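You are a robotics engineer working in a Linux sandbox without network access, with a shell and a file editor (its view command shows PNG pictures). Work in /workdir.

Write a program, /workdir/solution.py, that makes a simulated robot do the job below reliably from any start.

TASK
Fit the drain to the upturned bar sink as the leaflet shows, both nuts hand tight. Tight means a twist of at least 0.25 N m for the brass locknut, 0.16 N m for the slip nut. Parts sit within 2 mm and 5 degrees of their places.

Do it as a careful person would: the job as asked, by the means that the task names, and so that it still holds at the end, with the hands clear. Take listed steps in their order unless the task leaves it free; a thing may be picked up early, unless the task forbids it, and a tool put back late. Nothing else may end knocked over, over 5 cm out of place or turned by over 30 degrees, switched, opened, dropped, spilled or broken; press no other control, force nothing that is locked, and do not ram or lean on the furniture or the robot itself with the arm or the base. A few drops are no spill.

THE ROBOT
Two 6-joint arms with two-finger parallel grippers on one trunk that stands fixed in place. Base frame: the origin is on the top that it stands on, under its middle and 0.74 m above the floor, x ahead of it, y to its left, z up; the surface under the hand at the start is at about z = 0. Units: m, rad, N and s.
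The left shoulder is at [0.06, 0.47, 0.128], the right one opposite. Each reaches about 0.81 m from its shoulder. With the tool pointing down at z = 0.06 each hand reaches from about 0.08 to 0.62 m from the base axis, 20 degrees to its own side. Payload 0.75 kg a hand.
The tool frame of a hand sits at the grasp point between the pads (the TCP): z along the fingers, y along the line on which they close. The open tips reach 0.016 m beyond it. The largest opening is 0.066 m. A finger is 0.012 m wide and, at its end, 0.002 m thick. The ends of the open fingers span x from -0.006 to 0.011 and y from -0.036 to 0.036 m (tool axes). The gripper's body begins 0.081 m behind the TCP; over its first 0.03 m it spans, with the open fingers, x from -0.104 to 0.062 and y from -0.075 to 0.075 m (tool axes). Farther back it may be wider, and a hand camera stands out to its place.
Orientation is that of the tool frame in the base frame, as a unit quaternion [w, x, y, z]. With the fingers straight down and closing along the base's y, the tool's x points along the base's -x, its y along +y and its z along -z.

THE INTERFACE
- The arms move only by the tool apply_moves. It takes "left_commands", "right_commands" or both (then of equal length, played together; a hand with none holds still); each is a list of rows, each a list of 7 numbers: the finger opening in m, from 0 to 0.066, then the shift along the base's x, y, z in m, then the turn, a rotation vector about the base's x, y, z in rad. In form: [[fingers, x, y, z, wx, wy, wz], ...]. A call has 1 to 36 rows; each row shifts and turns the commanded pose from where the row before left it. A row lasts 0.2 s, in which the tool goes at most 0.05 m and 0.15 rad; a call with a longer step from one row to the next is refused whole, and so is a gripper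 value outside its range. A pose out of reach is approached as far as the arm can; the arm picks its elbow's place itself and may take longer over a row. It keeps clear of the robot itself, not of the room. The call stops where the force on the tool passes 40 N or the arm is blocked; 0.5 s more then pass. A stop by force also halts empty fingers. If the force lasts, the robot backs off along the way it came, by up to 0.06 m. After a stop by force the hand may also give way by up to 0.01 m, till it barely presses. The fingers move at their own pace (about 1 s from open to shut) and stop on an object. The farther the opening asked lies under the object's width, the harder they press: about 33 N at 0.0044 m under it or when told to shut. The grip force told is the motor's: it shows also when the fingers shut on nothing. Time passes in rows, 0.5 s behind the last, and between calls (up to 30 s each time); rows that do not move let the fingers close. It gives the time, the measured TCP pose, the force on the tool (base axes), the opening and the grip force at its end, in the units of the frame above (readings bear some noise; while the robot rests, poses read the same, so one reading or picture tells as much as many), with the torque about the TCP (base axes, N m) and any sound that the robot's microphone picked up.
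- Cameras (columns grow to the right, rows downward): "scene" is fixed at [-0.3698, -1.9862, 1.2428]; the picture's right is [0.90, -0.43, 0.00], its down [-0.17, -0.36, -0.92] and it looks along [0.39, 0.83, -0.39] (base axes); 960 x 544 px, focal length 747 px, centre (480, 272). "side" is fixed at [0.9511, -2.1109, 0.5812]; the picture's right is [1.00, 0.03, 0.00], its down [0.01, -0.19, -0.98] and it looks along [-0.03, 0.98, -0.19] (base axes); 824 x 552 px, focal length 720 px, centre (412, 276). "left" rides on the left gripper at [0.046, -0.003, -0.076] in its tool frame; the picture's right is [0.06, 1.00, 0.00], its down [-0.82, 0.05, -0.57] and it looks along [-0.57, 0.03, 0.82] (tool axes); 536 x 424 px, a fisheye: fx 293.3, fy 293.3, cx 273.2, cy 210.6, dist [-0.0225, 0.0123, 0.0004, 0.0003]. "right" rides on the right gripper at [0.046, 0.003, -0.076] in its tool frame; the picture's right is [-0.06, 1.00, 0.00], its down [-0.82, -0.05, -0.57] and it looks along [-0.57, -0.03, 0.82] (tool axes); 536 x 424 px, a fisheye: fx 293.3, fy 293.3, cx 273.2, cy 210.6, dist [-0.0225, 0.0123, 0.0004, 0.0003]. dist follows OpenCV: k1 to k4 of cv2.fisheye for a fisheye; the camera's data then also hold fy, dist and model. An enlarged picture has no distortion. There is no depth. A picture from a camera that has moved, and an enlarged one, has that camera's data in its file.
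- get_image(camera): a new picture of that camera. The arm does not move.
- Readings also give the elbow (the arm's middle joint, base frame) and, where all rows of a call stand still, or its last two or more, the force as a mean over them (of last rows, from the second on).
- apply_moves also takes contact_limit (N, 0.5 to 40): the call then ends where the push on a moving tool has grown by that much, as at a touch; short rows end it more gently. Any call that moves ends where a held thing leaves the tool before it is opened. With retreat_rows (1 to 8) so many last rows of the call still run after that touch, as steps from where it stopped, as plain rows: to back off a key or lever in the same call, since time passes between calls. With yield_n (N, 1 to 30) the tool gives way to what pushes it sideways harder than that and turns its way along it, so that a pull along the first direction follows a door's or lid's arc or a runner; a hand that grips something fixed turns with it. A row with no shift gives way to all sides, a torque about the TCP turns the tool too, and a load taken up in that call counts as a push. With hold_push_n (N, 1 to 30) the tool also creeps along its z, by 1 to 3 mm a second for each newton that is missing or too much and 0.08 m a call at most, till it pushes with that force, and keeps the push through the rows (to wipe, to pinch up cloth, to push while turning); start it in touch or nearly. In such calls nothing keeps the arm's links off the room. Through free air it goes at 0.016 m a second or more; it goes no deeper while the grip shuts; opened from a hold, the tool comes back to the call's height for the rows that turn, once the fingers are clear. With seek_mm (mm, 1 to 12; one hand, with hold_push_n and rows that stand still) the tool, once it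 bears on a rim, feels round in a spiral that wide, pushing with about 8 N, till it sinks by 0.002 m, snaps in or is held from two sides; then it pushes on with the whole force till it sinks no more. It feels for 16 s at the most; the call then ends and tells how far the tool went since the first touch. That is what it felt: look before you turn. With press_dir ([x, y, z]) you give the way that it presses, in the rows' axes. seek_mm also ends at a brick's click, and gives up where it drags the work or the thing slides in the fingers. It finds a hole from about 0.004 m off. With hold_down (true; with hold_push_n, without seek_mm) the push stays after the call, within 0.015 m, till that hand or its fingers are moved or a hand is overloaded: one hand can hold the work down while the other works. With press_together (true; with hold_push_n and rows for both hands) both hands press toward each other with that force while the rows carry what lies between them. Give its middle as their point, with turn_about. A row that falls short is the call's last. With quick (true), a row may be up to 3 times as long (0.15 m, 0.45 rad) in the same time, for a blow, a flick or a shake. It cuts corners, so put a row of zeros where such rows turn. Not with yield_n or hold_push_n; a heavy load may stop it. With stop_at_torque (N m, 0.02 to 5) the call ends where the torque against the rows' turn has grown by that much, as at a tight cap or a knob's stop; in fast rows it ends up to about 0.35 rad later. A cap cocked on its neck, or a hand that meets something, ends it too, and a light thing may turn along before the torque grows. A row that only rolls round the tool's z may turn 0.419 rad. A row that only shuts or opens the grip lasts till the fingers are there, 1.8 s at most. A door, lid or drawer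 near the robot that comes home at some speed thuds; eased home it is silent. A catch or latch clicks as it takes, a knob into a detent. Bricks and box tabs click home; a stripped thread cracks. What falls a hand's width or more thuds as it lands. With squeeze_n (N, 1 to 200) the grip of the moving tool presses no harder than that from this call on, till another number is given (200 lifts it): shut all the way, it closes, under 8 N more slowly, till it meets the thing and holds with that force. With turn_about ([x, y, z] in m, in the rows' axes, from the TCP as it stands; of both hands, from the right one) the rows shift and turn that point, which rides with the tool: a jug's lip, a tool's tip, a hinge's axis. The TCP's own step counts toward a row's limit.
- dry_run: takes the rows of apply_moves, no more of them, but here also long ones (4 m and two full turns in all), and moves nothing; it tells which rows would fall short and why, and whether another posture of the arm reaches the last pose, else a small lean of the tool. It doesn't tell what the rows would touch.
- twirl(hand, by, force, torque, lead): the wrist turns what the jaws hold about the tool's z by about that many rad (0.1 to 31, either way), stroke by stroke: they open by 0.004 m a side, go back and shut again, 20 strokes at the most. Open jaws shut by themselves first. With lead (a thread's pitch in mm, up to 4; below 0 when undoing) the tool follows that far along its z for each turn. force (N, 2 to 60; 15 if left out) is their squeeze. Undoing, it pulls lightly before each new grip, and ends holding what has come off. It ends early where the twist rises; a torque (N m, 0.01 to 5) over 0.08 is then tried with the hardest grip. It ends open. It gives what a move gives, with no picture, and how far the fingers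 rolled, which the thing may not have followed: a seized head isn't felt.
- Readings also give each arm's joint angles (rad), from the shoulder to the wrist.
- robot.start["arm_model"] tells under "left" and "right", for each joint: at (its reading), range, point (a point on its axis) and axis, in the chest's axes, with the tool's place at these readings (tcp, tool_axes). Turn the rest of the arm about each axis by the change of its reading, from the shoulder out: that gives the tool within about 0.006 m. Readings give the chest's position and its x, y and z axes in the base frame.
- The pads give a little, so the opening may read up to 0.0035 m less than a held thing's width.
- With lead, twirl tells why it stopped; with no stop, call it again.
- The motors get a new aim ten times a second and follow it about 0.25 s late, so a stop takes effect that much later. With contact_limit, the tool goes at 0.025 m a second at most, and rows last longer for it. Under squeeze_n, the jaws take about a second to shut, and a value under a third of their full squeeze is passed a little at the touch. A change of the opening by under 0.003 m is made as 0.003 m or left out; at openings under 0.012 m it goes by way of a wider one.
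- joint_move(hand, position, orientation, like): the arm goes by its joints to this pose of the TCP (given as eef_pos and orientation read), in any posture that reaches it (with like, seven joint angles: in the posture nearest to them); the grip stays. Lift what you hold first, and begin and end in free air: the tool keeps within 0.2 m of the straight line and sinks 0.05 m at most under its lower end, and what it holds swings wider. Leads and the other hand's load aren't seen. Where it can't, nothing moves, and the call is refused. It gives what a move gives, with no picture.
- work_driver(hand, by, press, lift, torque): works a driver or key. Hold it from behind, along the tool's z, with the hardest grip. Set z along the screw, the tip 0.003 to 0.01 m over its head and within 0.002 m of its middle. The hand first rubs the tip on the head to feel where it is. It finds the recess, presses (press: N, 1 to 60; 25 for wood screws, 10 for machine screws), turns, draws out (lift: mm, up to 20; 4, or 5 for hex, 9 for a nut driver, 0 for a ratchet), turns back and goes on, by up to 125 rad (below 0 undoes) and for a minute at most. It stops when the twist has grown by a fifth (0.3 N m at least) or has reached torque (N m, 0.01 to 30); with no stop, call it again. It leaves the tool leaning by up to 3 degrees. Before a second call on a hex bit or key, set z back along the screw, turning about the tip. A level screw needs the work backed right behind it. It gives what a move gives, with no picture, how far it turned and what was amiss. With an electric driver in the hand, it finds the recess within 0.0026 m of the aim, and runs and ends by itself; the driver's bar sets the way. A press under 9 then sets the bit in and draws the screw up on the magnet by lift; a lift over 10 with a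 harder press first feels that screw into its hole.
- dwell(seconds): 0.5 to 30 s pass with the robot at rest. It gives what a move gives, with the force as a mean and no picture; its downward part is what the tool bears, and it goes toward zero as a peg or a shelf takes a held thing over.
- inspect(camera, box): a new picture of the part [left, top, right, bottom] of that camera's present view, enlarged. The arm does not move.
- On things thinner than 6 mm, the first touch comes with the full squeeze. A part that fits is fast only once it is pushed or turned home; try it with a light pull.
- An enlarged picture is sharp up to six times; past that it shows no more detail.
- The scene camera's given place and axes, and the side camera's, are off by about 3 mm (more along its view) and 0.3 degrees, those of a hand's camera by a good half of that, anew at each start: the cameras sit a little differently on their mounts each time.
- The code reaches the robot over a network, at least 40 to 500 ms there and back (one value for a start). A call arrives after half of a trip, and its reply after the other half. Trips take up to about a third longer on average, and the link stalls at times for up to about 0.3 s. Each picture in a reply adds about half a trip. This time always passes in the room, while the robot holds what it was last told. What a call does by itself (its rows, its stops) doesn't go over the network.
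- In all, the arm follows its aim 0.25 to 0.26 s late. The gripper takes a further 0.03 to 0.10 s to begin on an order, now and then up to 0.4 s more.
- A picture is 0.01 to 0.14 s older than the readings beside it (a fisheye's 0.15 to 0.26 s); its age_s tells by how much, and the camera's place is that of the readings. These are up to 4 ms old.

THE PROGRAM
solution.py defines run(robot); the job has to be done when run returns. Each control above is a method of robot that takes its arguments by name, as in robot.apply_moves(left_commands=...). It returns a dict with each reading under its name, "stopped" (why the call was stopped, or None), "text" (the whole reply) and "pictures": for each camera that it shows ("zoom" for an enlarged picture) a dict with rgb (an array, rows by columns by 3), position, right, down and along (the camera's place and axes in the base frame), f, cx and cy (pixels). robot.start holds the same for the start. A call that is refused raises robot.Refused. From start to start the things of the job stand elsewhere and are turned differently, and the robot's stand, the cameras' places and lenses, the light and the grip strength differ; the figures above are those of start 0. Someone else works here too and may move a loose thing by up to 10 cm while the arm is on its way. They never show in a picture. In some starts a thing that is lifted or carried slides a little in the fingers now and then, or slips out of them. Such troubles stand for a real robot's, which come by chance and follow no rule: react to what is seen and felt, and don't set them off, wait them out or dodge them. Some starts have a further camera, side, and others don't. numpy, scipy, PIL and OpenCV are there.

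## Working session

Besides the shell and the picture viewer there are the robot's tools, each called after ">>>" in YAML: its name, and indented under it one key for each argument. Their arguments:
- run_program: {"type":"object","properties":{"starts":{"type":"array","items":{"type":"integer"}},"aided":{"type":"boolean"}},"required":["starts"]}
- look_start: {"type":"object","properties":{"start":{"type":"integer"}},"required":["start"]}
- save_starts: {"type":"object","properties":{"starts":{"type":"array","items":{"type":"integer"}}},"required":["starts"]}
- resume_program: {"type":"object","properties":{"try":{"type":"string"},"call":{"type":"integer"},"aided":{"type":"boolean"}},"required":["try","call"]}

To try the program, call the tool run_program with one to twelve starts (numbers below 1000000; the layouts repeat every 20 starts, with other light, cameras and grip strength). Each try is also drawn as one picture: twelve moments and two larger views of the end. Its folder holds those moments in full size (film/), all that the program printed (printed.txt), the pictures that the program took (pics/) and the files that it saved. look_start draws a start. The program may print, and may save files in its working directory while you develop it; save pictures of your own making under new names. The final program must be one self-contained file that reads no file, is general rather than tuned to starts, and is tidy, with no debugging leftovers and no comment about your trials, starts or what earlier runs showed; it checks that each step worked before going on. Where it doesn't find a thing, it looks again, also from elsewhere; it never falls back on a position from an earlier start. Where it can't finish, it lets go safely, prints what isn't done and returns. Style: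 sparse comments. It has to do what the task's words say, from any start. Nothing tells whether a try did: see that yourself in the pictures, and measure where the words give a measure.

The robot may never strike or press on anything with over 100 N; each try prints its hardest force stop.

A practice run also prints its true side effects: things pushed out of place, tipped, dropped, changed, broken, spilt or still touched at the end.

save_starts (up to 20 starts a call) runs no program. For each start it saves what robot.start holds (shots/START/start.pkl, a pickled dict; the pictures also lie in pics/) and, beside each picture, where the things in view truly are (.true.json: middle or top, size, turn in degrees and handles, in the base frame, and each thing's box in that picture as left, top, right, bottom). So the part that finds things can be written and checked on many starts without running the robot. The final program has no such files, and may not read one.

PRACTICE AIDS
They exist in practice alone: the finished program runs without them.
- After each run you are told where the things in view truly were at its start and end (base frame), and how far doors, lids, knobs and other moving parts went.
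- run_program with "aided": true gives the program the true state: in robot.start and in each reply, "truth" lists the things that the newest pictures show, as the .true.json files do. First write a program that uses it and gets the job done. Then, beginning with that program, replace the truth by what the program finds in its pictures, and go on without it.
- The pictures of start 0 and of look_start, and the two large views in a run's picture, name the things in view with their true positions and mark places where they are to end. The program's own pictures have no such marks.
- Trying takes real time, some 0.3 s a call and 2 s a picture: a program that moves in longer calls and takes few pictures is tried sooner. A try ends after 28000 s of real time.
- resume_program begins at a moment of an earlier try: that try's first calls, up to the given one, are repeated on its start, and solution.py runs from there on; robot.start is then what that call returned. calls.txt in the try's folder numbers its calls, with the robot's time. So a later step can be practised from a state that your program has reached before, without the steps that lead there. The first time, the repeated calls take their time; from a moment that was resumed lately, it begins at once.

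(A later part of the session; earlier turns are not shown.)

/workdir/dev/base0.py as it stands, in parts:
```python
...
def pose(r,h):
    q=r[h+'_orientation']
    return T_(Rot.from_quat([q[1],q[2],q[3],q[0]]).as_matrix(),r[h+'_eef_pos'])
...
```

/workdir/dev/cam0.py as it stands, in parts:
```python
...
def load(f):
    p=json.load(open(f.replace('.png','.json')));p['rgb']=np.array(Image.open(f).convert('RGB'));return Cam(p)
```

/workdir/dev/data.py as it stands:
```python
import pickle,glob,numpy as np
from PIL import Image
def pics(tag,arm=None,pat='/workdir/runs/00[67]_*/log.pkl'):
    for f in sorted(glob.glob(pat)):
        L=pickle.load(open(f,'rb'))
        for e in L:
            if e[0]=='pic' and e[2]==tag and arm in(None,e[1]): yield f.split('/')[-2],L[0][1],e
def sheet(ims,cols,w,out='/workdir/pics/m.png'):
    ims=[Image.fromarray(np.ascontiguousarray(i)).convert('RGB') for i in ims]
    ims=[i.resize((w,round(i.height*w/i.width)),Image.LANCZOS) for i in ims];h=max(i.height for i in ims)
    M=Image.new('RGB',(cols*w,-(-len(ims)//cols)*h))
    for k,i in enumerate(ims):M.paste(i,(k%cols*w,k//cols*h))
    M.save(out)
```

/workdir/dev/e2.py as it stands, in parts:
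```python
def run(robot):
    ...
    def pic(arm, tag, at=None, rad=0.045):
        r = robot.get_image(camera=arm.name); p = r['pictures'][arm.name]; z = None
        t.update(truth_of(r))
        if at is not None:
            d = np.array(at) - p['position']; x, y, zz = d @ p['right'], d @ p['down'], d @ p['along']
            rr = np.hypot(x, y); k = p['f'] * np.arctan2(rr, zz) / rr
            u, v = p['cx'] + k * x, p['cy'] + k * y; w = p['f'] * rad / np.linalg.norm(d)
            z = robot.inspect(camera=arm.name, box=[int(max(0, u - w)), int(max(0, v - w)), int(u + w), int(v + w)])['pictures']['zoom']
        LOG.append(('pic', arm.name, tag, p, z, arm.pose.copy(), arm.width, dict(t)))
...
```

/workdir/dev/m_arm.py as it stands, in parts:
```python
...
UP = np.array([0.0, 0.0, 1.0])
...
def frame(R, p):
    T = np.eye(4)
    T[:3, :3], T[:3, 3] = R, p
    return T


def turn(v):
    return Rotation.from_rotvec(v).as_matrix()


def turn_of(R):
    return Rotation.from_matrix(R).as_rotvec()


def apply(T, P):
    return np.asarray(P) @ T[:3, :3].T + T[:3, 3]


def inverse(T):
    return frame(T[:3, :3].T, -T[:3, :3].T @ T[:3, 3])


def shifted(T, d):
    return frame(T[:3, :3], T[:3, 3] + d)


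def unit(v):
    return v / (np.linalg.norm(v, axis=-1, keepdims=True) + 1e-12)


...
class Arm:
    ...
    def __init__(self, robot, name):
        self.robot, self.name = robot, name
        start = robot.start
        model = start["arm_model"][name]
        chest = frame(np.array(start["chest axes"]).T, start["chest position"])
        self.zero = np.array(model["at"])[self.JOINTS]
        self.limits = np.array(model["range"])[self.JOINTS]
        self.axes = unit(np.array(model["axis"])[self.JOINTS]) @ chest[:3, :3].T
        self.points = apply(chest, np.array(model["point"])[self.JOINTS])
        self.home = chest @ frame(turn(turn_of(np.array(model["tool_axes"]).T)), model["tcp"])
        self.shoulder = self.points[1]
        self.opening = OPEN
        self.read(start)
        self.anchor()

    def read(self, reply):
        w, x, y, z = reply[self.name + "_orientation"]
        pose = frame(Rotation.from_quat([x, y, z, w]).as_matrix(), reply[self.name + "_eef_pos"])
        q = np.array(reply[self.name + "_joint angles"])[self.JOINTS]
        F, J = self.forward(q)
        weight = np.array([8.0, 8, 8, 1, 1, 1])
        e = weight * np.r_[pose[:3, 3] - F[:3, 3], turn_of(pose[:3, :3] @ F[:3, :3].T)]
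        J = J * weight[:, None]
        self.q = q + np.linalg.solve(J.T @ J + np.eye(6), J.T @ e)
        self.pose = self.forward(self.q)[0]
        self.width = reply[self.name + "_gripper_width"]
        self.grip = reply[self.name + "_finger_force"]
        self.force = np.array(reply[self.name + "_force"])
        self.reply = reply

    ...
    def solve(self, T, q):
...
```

View /workdir/pics/m.png

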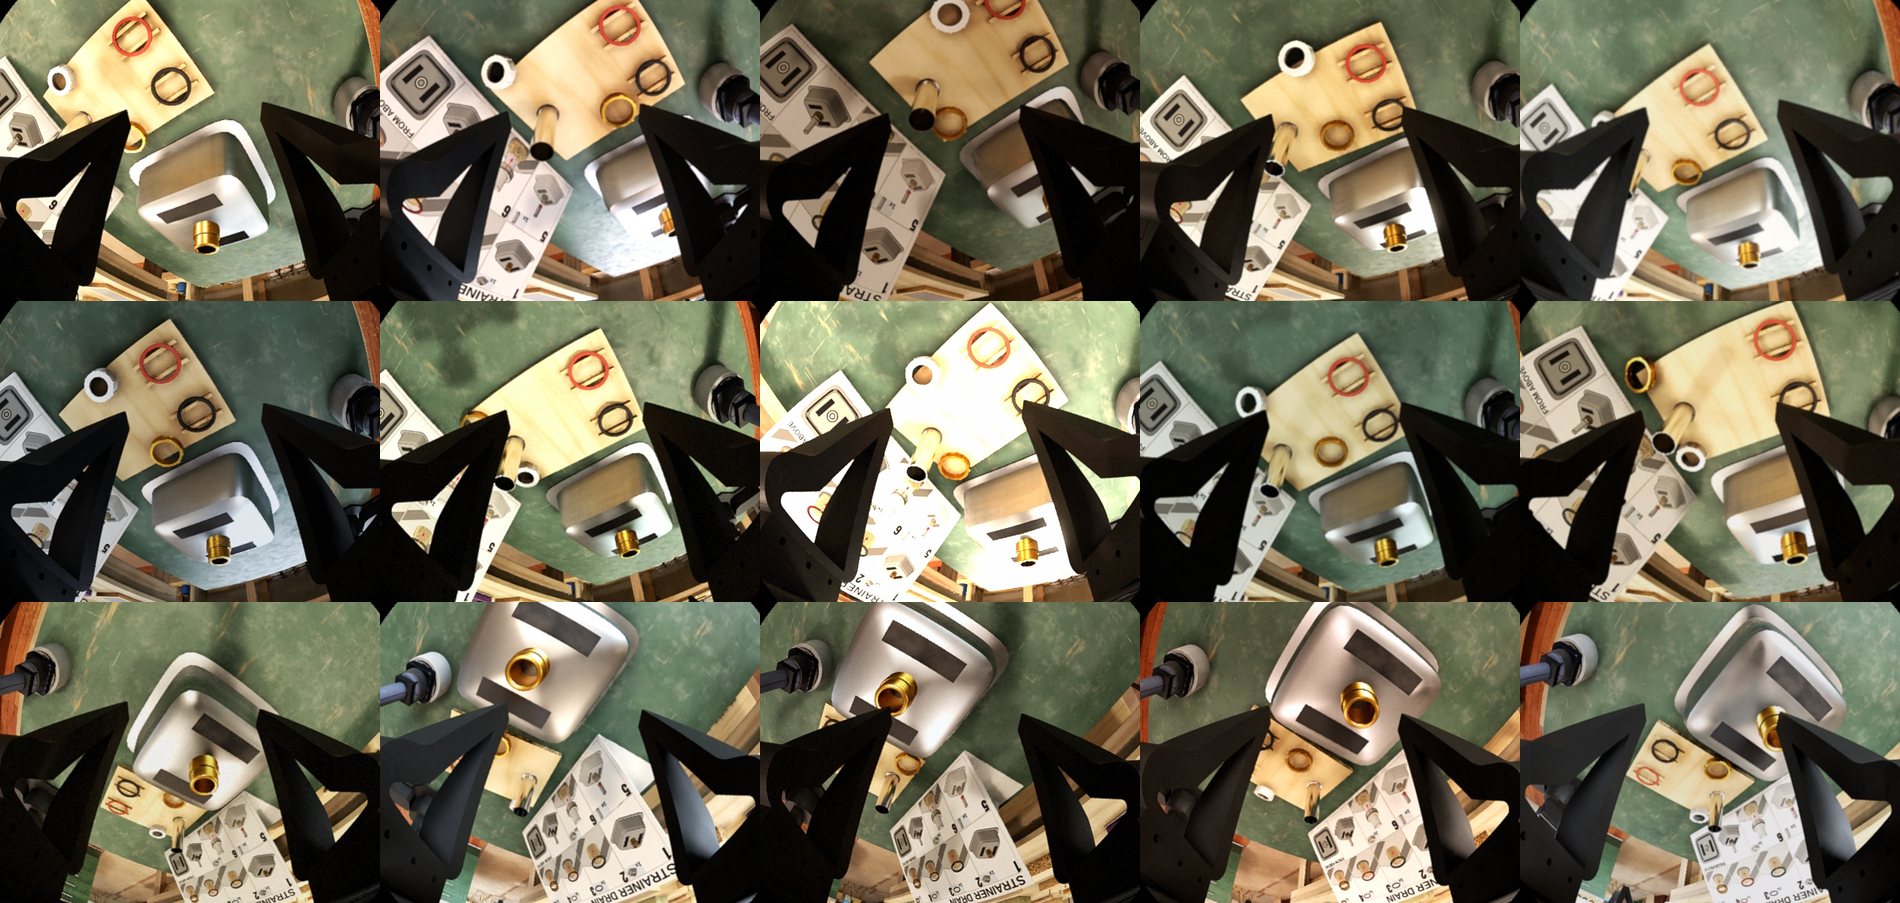

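```bash
cd /workdir/dev; python3 - <<'E'
from data import *
ims=[]
for st in ('start23','start1','start14','start8','start12'):
    for tag in ('gasket','washer','nut','locknut','tailpiece','sink'):
        ims+=[e[4]['rgb'] for n,s,e in pics(tag) if n.endswith(st)][-1:]
sheet(ims,6,320)
E
```

```text
(no output)
```

View /workdir/pics/m.png

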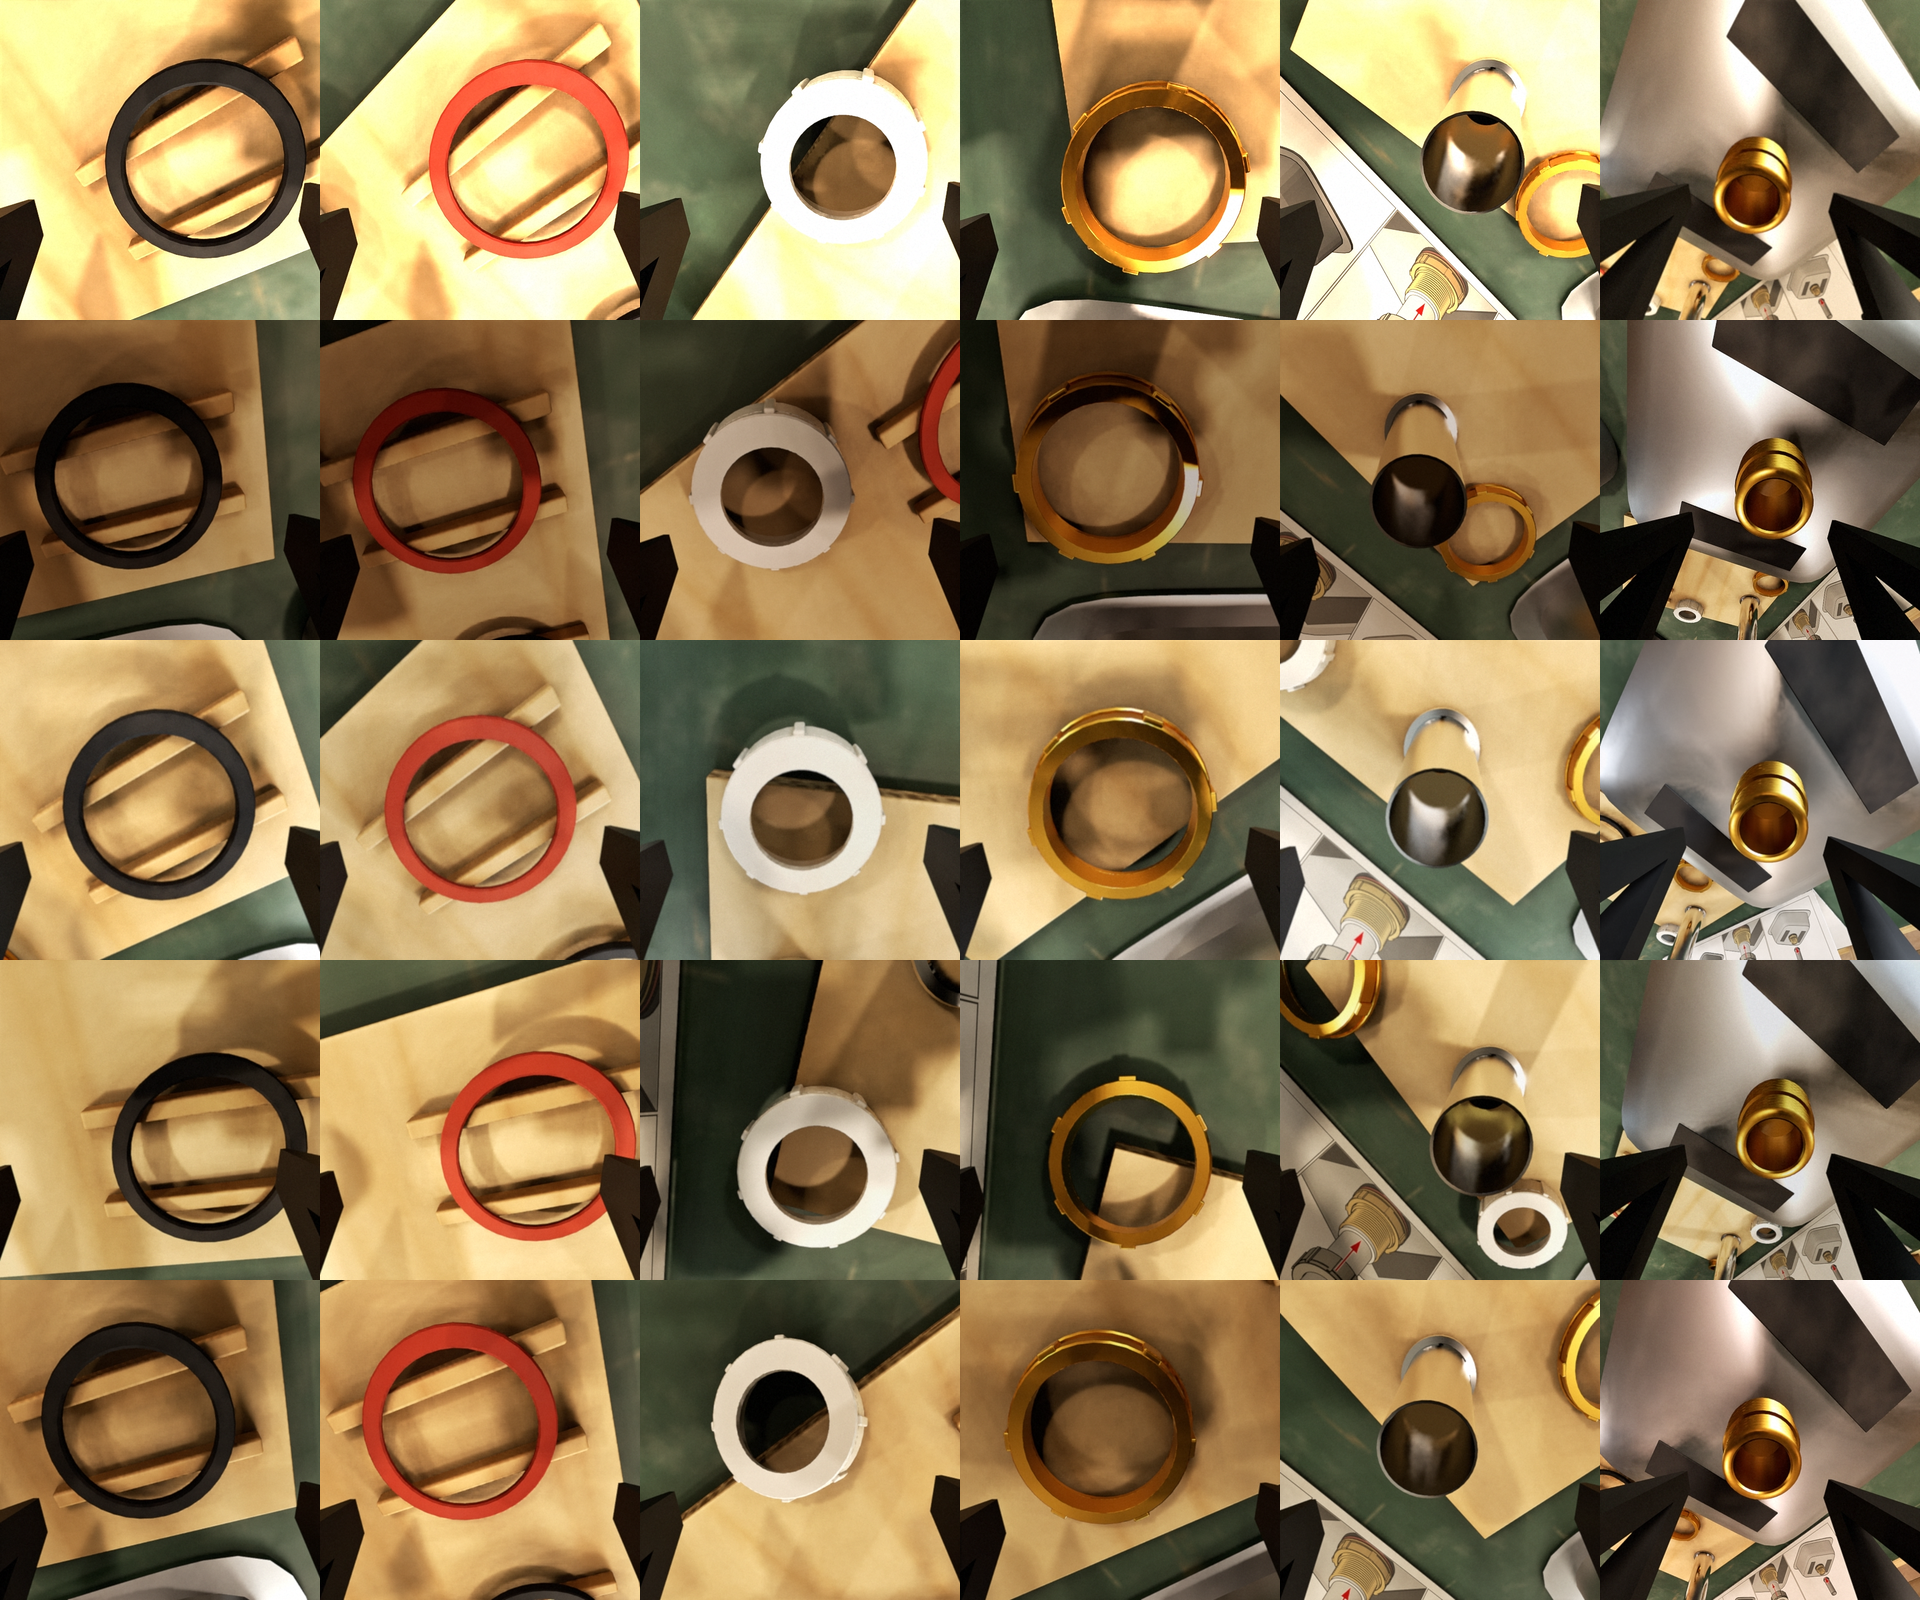

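```bash
cd /workdir; cat > dev/m_see.py <<'E'


class View:
    """A hand camera's picture, placed in that arm's own reading of the base frame."""

    def __init__(self, picture, mount, offset, width):
        axes = np.array([picture["right"], picture["down"], picture["along"]]).T
        self.pose = frame(turn(turn_of(axes)), picture["position"])
        self.tool = self.pose @ inverse(mount)
        self.pose = shifted(self.pose, self.tool[:3, :3] @ offset)
        self.eye = self.pose[:3, 3]
        self.f, self.centre = picture["f"], np.array([picture["cx"], picture["cy"]])
        self.dist = picture["dist"] if picture.get("model") == "fisheye" else None
        self.rgb, self.width = picture["rgb"], width
        self.size = np.array(self.rgb.shape[1::-1])
        self.log = cv2.GaussianBlur(np.log(self.rgb.astype(np.float32) + 25), (0, 0), 0.7)

    def project(self, P):
        X = (P - self.eye) @ self.pose[:3, :3]
        if self.dist is None:
            gain = 1 / np.maximum(X[..., 2], 1e-3)
        else:
            r = np.hypot(X[..., 0], X[..., 1]) + 1e-12
            t = np.arctan2(r, X[..., 2])
            gain = t * np.polyval([*self.dist[::-1], 1.0], t * t) / r
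        return self.centre + self.f * X[..., :2] * gain[..., None]

    def sample(self, uv):
        grid = (uv - 0.5).astype(np.float32)
        return cv2.remap(self.log, grid, None, cv2.INTER_LINEAR, borderMode=cv2.BORDER_REPLICATE)

    def inside(self, uv):
        ok = ((uv > 3) & (uv < self.size - 3)).all(-1)
        return ok if self.dist is None else ok & (np.linalg.norm(uv - self.centre, axis=-1) < 305)

    def on_finger(self, P, margin=0.001):
        """Whether the line of sight through each point meets a finger, taken as a wedge."""
        eye = apply(inverse(self.tool), self.eye)
        ray = apply(inverse(self.tool), P) - eye
        hit = np.zeros(P.shape[:-1], bool)
        for side in (1, -1):
            enter, leave = np.zeros(hit.shape), np.full(hit.shape, 99.0)
            for *normal, limit in ((0, 0, 1, 0.016), (0, -side, 0, -self.width / 2),
                                   (-1, 0, 0.166, 0.0049), (1, 0, 0.166, 0.011),
                                   (0, side, 0.55, 0.011 + self.width / 2)):
                rate, room = ray @ normal, limit + margin - eye @ normal
                t = room / np.where(np.abs(rate) < 1e-9, 1e-9, rate)
                enter = np.where(rate < 0, np.maximum(enter, t), enter)
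                leave = np.where(rate < 0, leave, np.minimum(leave, t))
            hit |= enter < leave
        return hit


def circle(count):
    a = (np.arange(count) + 0.5) * 2 * np.pi / count
    return np.c_[np.cos(a), np.sin(a), 0 * a]


class Lathe:
    """A turned shape, in mm: tubes (inner r, outer r, foot z, top z), and the rims and walls that show as edges.

    tone weighs the log colour channels so that the shape stands out from what lies round it.
    """

    def __init__(self, tubes, rims, walls, tone):
        self.tubes = np.array(tubes, float) / 1000
        self.rims = np.array(rims, float) / 1000
        self.walls = np.array(walls, float).reshape(-1, 3) / 1000
        self.tone = np.array(tone, float)
        self.radius = self.tubes[:, 1].max()
        self.foot, self.top = self.tubes[:, 2].min(), self.tubes[:, 3].max()

    def hides(self, eye, P, beyond=1.0, grow=0.0):
        ray = (P - eye)[:, None]
        r0, r1, z0, z1 = (self.tubes + grow * np.array([-1, 1, -1, 1])).T
        rise = np.where(np.abs(ray[..., 2]) < 1e-9, 1e-9, ray[..., 2])
        a, b = (z0 - eye[2]) / rise, (z1 - eye[2]) / rise
        enter, leave = np.maximum(np.minimum(a, b), 0), np.minimum(np.maximum(a, b), beyond)
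        flat = ray[..., :2]
        nearest = np.clip(-(flat @ eye[:2]) / ((flat * flat).sum(-1) + 1e-12), enter, leave)
        r = [np.linalg.norm(eye[:2] + flat * t[..., None], axis=-1) for t in (enter, leave, nearest)]
        return ((enter < leave) & (np.maximum(r[0], r[1]) > r0) & (r[2] < r1)).any(1)

    def lines(self, eye):
        ring = circle(64)
        P = [ring * r + UP * z for r, z in self.rims]
        tangent = [np.cross(UP, ring)] * len(P)
        for r, z0, z1 in self.walls:
            z = np.linspace(z0, z1, int((z1 - z0) / 0.003) + 3)[1:-1, None]
            for side in (1, -1):
                a = np.arctan2(eye[1], eye[0]) + side * np.arccos(min(1, r / (np.hypot(*eye[:2]) + 1e-9)))
                P.append(np.array([np.cos(a), np.sin(a), 0]) * r + UP * z)
                tangent.append(np.tile(UP, (len(z), 1)))
        return np.concatenate(P), np.concatenate(tangent)

    def outline(self, eye):
        """Edge points, the way across each edge, and +1 or -1 where that way leaves or enters the shape."""
        P, tangent = self.lines(eye)
        across = unit(np.cross(tangent, P - eye))
        seen = ~self.hides(eye, P, grow=-0.00008)
        ahead, behind = (self.hides(eye, P + across * d, 9.0) for d in (0.0003, -0.0003))
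        return P, across, behind * 1.0 - ahead, seen


class Flat:
    """Straight dark edges, each given by its two ends in mm and the way out of the dark."""

    tone = np.array([-0.33, -0.33, -0.33])

    def __init__(self, edges, spacing):
        P, along, out = [], [], []
        for a, b, way in np.array(edges, float) / 1000:
            t = np.linspace(0, 1, int(np.linalg.norm(b - a) / spacing) + 3)[1:-1, None]
            P.append(a + (b - a) * t)
            along.append(np.tile(b - a, (len(t), 1)))
            out.append(np.tile(way, (len(t), 1)))
        self.P, self.along, self.out = np.concatenate(P), np.concatenate(along), np.concatenate(out)

    def outline(self, eye):
        across = unit(np.cross(self.along, self.P - eye))
        return self.P, across, np.sign((across * self.out).sum(1)), np.ones(len(self.P), bool)


def finger_edges(width):
    edges = []
    for y in (500 * width, -500 * width):
        edges += [((-1.5, y, 16), (7.6, y, 16), (0, 0, 1)), ((-2.4, y, 15), (-8.2, y, -20), (-1, 0, 0)),
                  ((8.4, y, 15), (15.8, y, -8), (1, 0, 0))]
    return Flat(edges, 0.0012)


def pad_edges():
    edges = []
    for s in (1, -1):
        edges += [((-52, s * y, -43), (52, s * y, -43), (0, s * out, 0)) for y, out in ((45, -1), (75, 1))]
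        edges += [((54 * x, s * 46, -43), (54 * x, s * 74, -43), (x, 0, 0)) for x in (1, -1)]
    return Flat(edges, 0.003)


PADS = pad_edges()
SHANK = Lathe([(15, 21, -44, -1.5), (16.3, 19.6, -2, 0), (15, 23, -44, -21)],
              [(15, -1.3), (21, -1.5), (23, -21), (23, -44)], [(21, -20, -2), (23, -44, -21)], (0.8, 0, -0.8))
GASKET = Lathe([(24.3, 30, -5, 0)], [(24.3, 0), (30, 0), (24.3, -5), (30, -5)], [], (-0.4, -0.4, -0.2))
WASHER = Lathe([(24.3, 30, -3, 0)], [(24.3, 0), (30, 0), (24.3, -3), (30, -3)], [], (1, -1, 0))
LOCKNUT = Lathe([(23.3, 27.5, -13, 0), (23.3, 30, -13, -10)],
                [(23.3, 0), (27.5, 0), (23.3, -13), (30, -10), (30, -13)], [], (0.8, 0, -0.8))
SLIP_NUT = Lathe([(21.3, 24, -19, 0), (16.3, 24, -4, 0)], [(16.3, 0), (24, 0), (16.3, -4), (24, -19)], [],
                 (-0.3, 0, 1))
TAILPIECE = Lathe([(15, 16, -100, 0), (15, 19, -100, -98), (13.5, 14.5, -108, -100)],
                  [(15, 0), (16, 0), (19, -98), (19, -100), (16, -98)], [(16, -97, -2)], (0, 0, 0))


def edge_profiles(view, shapes, T, others, reach, fingers):
    """For each visible edge point of the shapes at pose T, the evidence of an edge along the line across it."""
    eye = apply(inverse(T), view.eye)
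    found = []
    for shape in shapes:
        P, across, sign, seen = shape.outline(eye)
        for solid in shapes:
            if solid is not shape and isinstance(solid, Lathe):
                seen = seen & ~solid.hides(eye, P, grow=0.0007)
        P, across = apply(T, P), across @ T[:3, :3].T
        for solid, place in others:
            seen = seen & ~solid.hides(apply(inverse(place), view.eye), apply(inverse(place), P), grow=0.0007)
        seen = seen & view.inside(view.project(P))
        if fingers:
            seen &= ~view.on_finger(P)
        found.append((P[seen], across[seen], sign[seen], np.tile(shape.tone, (seen.sum(), 1))))
    P, across, sign, tone = (np.concatenate(column) for column in zip(*found))
    if len(P) < 20:
        return None
    uv = view.project(P)
    side = view.project(P + 1e-4 * np.cross(across, unit(P - view.eye))) - uv
    side = unit(side)
    normal = np.c_[side[:, 1], -side[:, 0]]
    normal *= np.sign(((view.project(P + 1e-4 * across) - uv) * normal).sum(1))[:, None]
    line = uv[:, None] + np.arange(-reach - 1, reach + 2)[:, None] * normal[:, None]
    colour = sum(view.sample(line + k * side[:, None]) for k in (-1.5, 0, 1.5)) / 3
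    change = colour[:, 2:] - colour[:, :-2]
    strength = np.sqrt((change ** 2).mean(-1))
    agrees = -(change * tone[:, None]).sum(-1) * sign[:, None]
    strength *= np.where(agrees > 0, 1.0, np.where(agrees < 0, 0.35, 0.8))
    motion = np.c_[np.tile(np.eye(3), (len(P), 1, 1)), np.cross(np.eye(3), (P - T[:3, 3])[:, None]).transpose(0, 2, 1)]
    slope = np.stack([((view.project(P + 1e-5 * np.eye(3)[k]) - uv) * normal).sum(1) / 1e-5 for k in range(3)], 1)
    return strength, np.einsum("ni,nij->nj", slope, motion), (P, uv, normal)


def crests(strength):
    """Sub-pixel places of the local maxima along each line, and how much each counts, from 0 to 1."""
    a, b, c = strength[:, :-2], strength[:, 1:-1], strength[:, 2:]
    worth = np.where((b >= a) & (b > c), b * b / (b * b + 0.07 ** 2), 0.0)
    place = np.arange(b.shape[1]) - b.shape[1] // 2 + 0.5 * (a - c) / np.minimum(a - 2 * b + c, -1e-9)
    return np.where(worth > 0, place, 99.0), worth


def fit(view, shapes, guess, spread, others=(), fingers=True, search=True):
    """The pose near a guess at which the shapes' edges best meet the picture's, and the share of them that do.

    spread holds how far off the guess may be: three shifts and three turns, in the base axes.
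    """
    rng = np.random.default_rng(0)
    spread = np.array(spread, float) + 1e-9
    T, x = guess, np.zeros(6)

    def posed(x):
        return frame(turn(x[3:]) @ guess[:3, :3], guess[:3, 3] + x[:3])

    cover = np.diag(spread ** 2)
    for stage in range(5 if search else 0):
        seen = edge_profiles(view, shapes, T, others, 30, fingers)
        if seen is None:
            return T, 0.0
        strength, J = seen[:2]
        worth = crests(strength)[1].astype(np.float32)
        for _ in range(2):
            tries = rng.multivariate_normal(np.zeros(6), cover, 700, method="eigh")
            tries[0] = 0
            offsets = tries @ J.T
            blur = float(np.clip(0.3 * offsets.std(), 0.8, 4.0))
            table = np.zeros_like(worth)
            for k in range(-int(2.5 * blur), int(2.5 * blur) + 1):
                table = np.maximum(table, np.roll(worth, k, 1) * np.exp(-0.5 * (k / blur) ** 2))
            table[:, [0, -1]] = 0
            index = np.clip(np.rint(offsets).astype(int) + table.shape[1] // 2, 0, table.shape[1] - 1)
            index = np.clip(np.rint(offsets + (J @ (x - np.r_[T[:3, 3] - guess[:3, 3], turn_of(T[:3, :3] @ guess[:3, :3].T)]))).astype(int) + table.shape[1] // 2, 0, table.shape[1] - 1)
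            score = table[np.arange(len(J)), index].mean(1) - 0.003 * (((x + tries) / spread) ** 2).sum(1)
            best = tries[np.argsort(-score)[:25]]
            x = x + best[:8].mean(0)
            cover = 0.25 * cover + 0.9 * np.cov(best.T)
        T = posed(x)
    for tolerance in (2.0, 1.3, 0.9, 0.7):
        seen = edge_profiles(view, shapes, T, others, 6, fingers)
        if seen is None:
            return T, 0.0
        strength, J = seen[:2]
        place, worth = crests(strength)
        rows, step = np.arange(len(J)), np.zeros(6)
        for _ in range(4):
            weight = worth / (1 + ((place - (J @ step)[:, None]) / tolerance) ** 2) ** 2
            pick = weight.argmax(1)
            w = weight[rows, pick]
            H = J.T @ (J * w[:, None]) + np.diag(1 / spread ** 2)
            step = np.linalg.solve(H, J.T @ (w * place[rows, pick]) - x / spread ** 2)
        x = x + step
        T = posed(x)
    return T, float((worth * (np.abs(place - (J @ step)[:, None]) < 1.0)).max(1).mean())
E
python3 - <<'E'
s=open('/workdir/dev/m_see.py').read()
old=s[s.index("        worth = crests(strength)[1].astype(np.float32)"):s.index("            score = table[")]
new='''        worth, start = crests(strength)[1].astype(np.float32), x
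        for _ in range(2):
            tries = rng.multivariate_normal(np.zeros(6), cover, 700, method="eigh")
            tries[0] = 0
            offsets = (x - start + tries) @ J.T
            blur = float(np.clip(0.3 * offsets.std(0).mean(), 0.8, 4.0))
            table = np.zeros_like(worth)
            for k in range(-int(2.5 * blur), int(2.5 * blur) + 1):
                table = np.maximum(table, np.roll(worth, k, 1) * np.exp(-0.5 * (k / blur) ** 2))
            table[:, [0, -1]] = 0
            index = np.clip(np.rint(offsets).astype(int) + table.shape[1] // 2, 0, table.shape[1] - 1)
'''
s=s.replace(old,new)
s=s.replace("""    motion = np.c_[np.tile(np.eye(3), (len(P), 1, 1)), np.cross(np.eye(3), (P - T[:3, 3])[:, None]).transpose(0, 2, 1)]
""","").replace("""np.einsum("ni,nij->nj", slope, motion)""","np.c_[slope, np.cross(P - T[:3, 3], slope)]")
open('/workdir/dev/m_see.py','w').write(s)
E
cat > dev/lib.py <<'E'
import os,sys,time
for _m in ('m_arm','m_see','m_find','m_job'):
    _f=f'/workdir/dev/{_m}.py'
    if os.path.exists(_f): exec(compile(open(_f).read(),_f,'exec'))
from data import *
np.set_printoptions(precision=2,suppress=True,linewidth=200)
def mount_of(S,h):
    w,x,y,z=S[h+'_orientation'];p=S['pictures'][h]
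    return inverse(frame(Rotation.from_quat([x,y,z,w]).as_matrix(),S[h+'_eef_pos']))@frame(turn(turn_of(np.array([p['right'],p['down'],p['along']]).T)),p['position'])
def draw(view,items,scale=1,fingers=True):
    im=cv2.resize(view.rgb,None,fx=scale,fy=scale,interpolation=cv2.INTER_CUBIC)
    for shapes,T in items:
        r=edge_profiles(view,shapes,T,(),3,fingers)
        if r is None: continue
        for u in r[2][1]: cv2.circle(im,(int((u[0]*scale-.5)*16),int((u[1]*scale-.5)*16)),14,(0,255,255),-1,cv2.LINE_AA,4)
    return im
E
cat > dev/a5.py <<'E'
from lib import *
res=[]
for f in sorted(glob.glob('/workdir/runs/00[67]_*/log.pkl')):
    L=pickle.load(open(f,'rb'));S=L[0][1]
    for h in('left','right'):
        o=[]
        for e in L:
            if e[0]=='pic' and e[1]==h:
                v=View(e[3],mount_of(S,h),np.zeros(3),e[6]);t=time.time()
                T,s=fit(v,[finger_edges(e[6])],v.tool,[.002]*3+[0]*3,fingers=False)
                o.append([*(v.tool[:3,:3].T@(v.tool[:3,3]-T[:3,3])*1000),s])
                st,J,(P,uv,n)=edge_profiles(v,[finger_edges(e[6])],T,(),4,False)
                pl,w=crests(st);res.append(pl[np.arange(len(pl)),w.argmax(1)]/np.linalg.norm(J[:,:3],axis=1)*1000*finger_edges(e[6]).outline(apply(inverse(T),v.eye))[2])
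        o=np.array(o);print(f[-17:-8],h,np.median(o,0),o.std(0),'%.2fs'%(time.time()-t))
print(np.median(res,0))
E
cd dev; python3 a5.py
```

```text
06_start0 left [-0.07  1.01 -1.97  0.99] [0.03 0.02 0.08 0.  ] 0.03s
06_start0 right [-1.04 -1.2   1.69  0.99] [0.02 0.03 0.07 0.01] 0.03s
06_start5 left [-2.17 -1.82 -0.11  0.89] [0.04 0.01 0.06 0.05] 0.04s
06_start5 right [ 0.21 -0.06 -0.07  0.99] [0.05 0.03 0.2  0.07] 0.03s
07_start1 left [ 0.53  0.36 -1.59  0.99] [0.03 0.02 0.11 0.01] 0.04s
07_start1 right [ 1.54 -0.96  0.36  0.89] [0.09 0.03 0.18 0.05] 0.03s
7_start12 left [-0.56 -0.36 -0.85  0.89] [0.03 0.01 0.09 0.02] 0.03s
7_start12 right [ 2.47 -1.95 -0.3   0.93] [0.05 0.04 0.06 0.04] 0.03s
7_start14 left [-2.07  2.29  0.78  0.78] [0.05 0.04 0.44 0.05] 0.04s
7_start14 right [-1.28  0.75  0.01  0.94] [0.04 0.02 0.1  0.04] 0.04s
7_start17 left [ 1.3   0.73 -2.46  0.83] [0.04 0.02 0.31 0.04] 0.03s
7_start17 right [-1.71 -0.83  2.82  0.81] [0.07 0.07 0.45 0.07] 0.03s
7_start19 left [-0.53  1.06 -0.15  0.95] [0.01 0.01 0.09 0.07] 0.03s
7_start19 right [-1.89 -1.11  2.95  0.99] [0.02 0.03 0.14 0.01] 0.04s
7_start23 left [-0.92  1.29  1.52  0.8 ] [0.02 0.03 0.43 0.07] 0.04s
7_start23 right [-1.79 -2.31 -0.35  0.98] [0.04 0.05 0.14 0.02] 0.03s
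07_start7 left [-0.87  0.81 -1.49  0.99] [0.02 0.01 0.07 0.03] 0.03s
07_start7 right [-1.2   0.02  1.78  0.99] [0.02 0.05 0.1  0.01] 0.04s
07_start8 left [-4.42 -0.08  0.75  0.94] [0.01 0.02 0.14 0.05] 0.04s
07_start8 right [-1.03  2.48  1.85  0.89] [0.07 0.05 0.25 0.09] 0.04s
[ 0.11  0.12  0.09  0.09  0.07  0.06  0.06  0.06 -0.04 -0.03 -0.03 -0.03 -0.03 -0.02 -0.02 -0.03 -0.01 -0.01 -0.   -0.01 -0.02 -0.02 -0.02 -0.02 -0.01  0.   -0.   -0.   -0.01 -0.01 -0.02 -0.02 -0.02
 -0.01 -0.02 -0.01 -0.01 -0.01 -0.06 -0.05 -0.04 -0.03 -0.01 -0.    0.    0.01  0.03  0.03  0.04  0.04  0.04  0.04  0.04  0.03  0.02  0.03  0.02  0.02  0.02  0.04  0.05  0.05  0.04  0.04  0.05  0.04
  0.04 -0.04 -0.03 -0.04 -0.04 -0.03 -0.04 -0.03 -0.04 -0.04 -0.04 -0.03 -0.03 -0.02 -0.03 -0.02 -0.02 -0.02 -0.01 -0.01 -0.01 -0.01 -0.01 -0.   -0.    0.01  0.01  0.02  0.01  0.    0.01 -0.15 -0.13
 -0.1  -0.07 -0.08 -0.08 -0.06 -0.05 -0.04 -0.04 -0.04 -0.03 -0.04 -0.03 -0.04 -0.04 -0.04 -0.03 -0.04 -0.04 -0.05]
```

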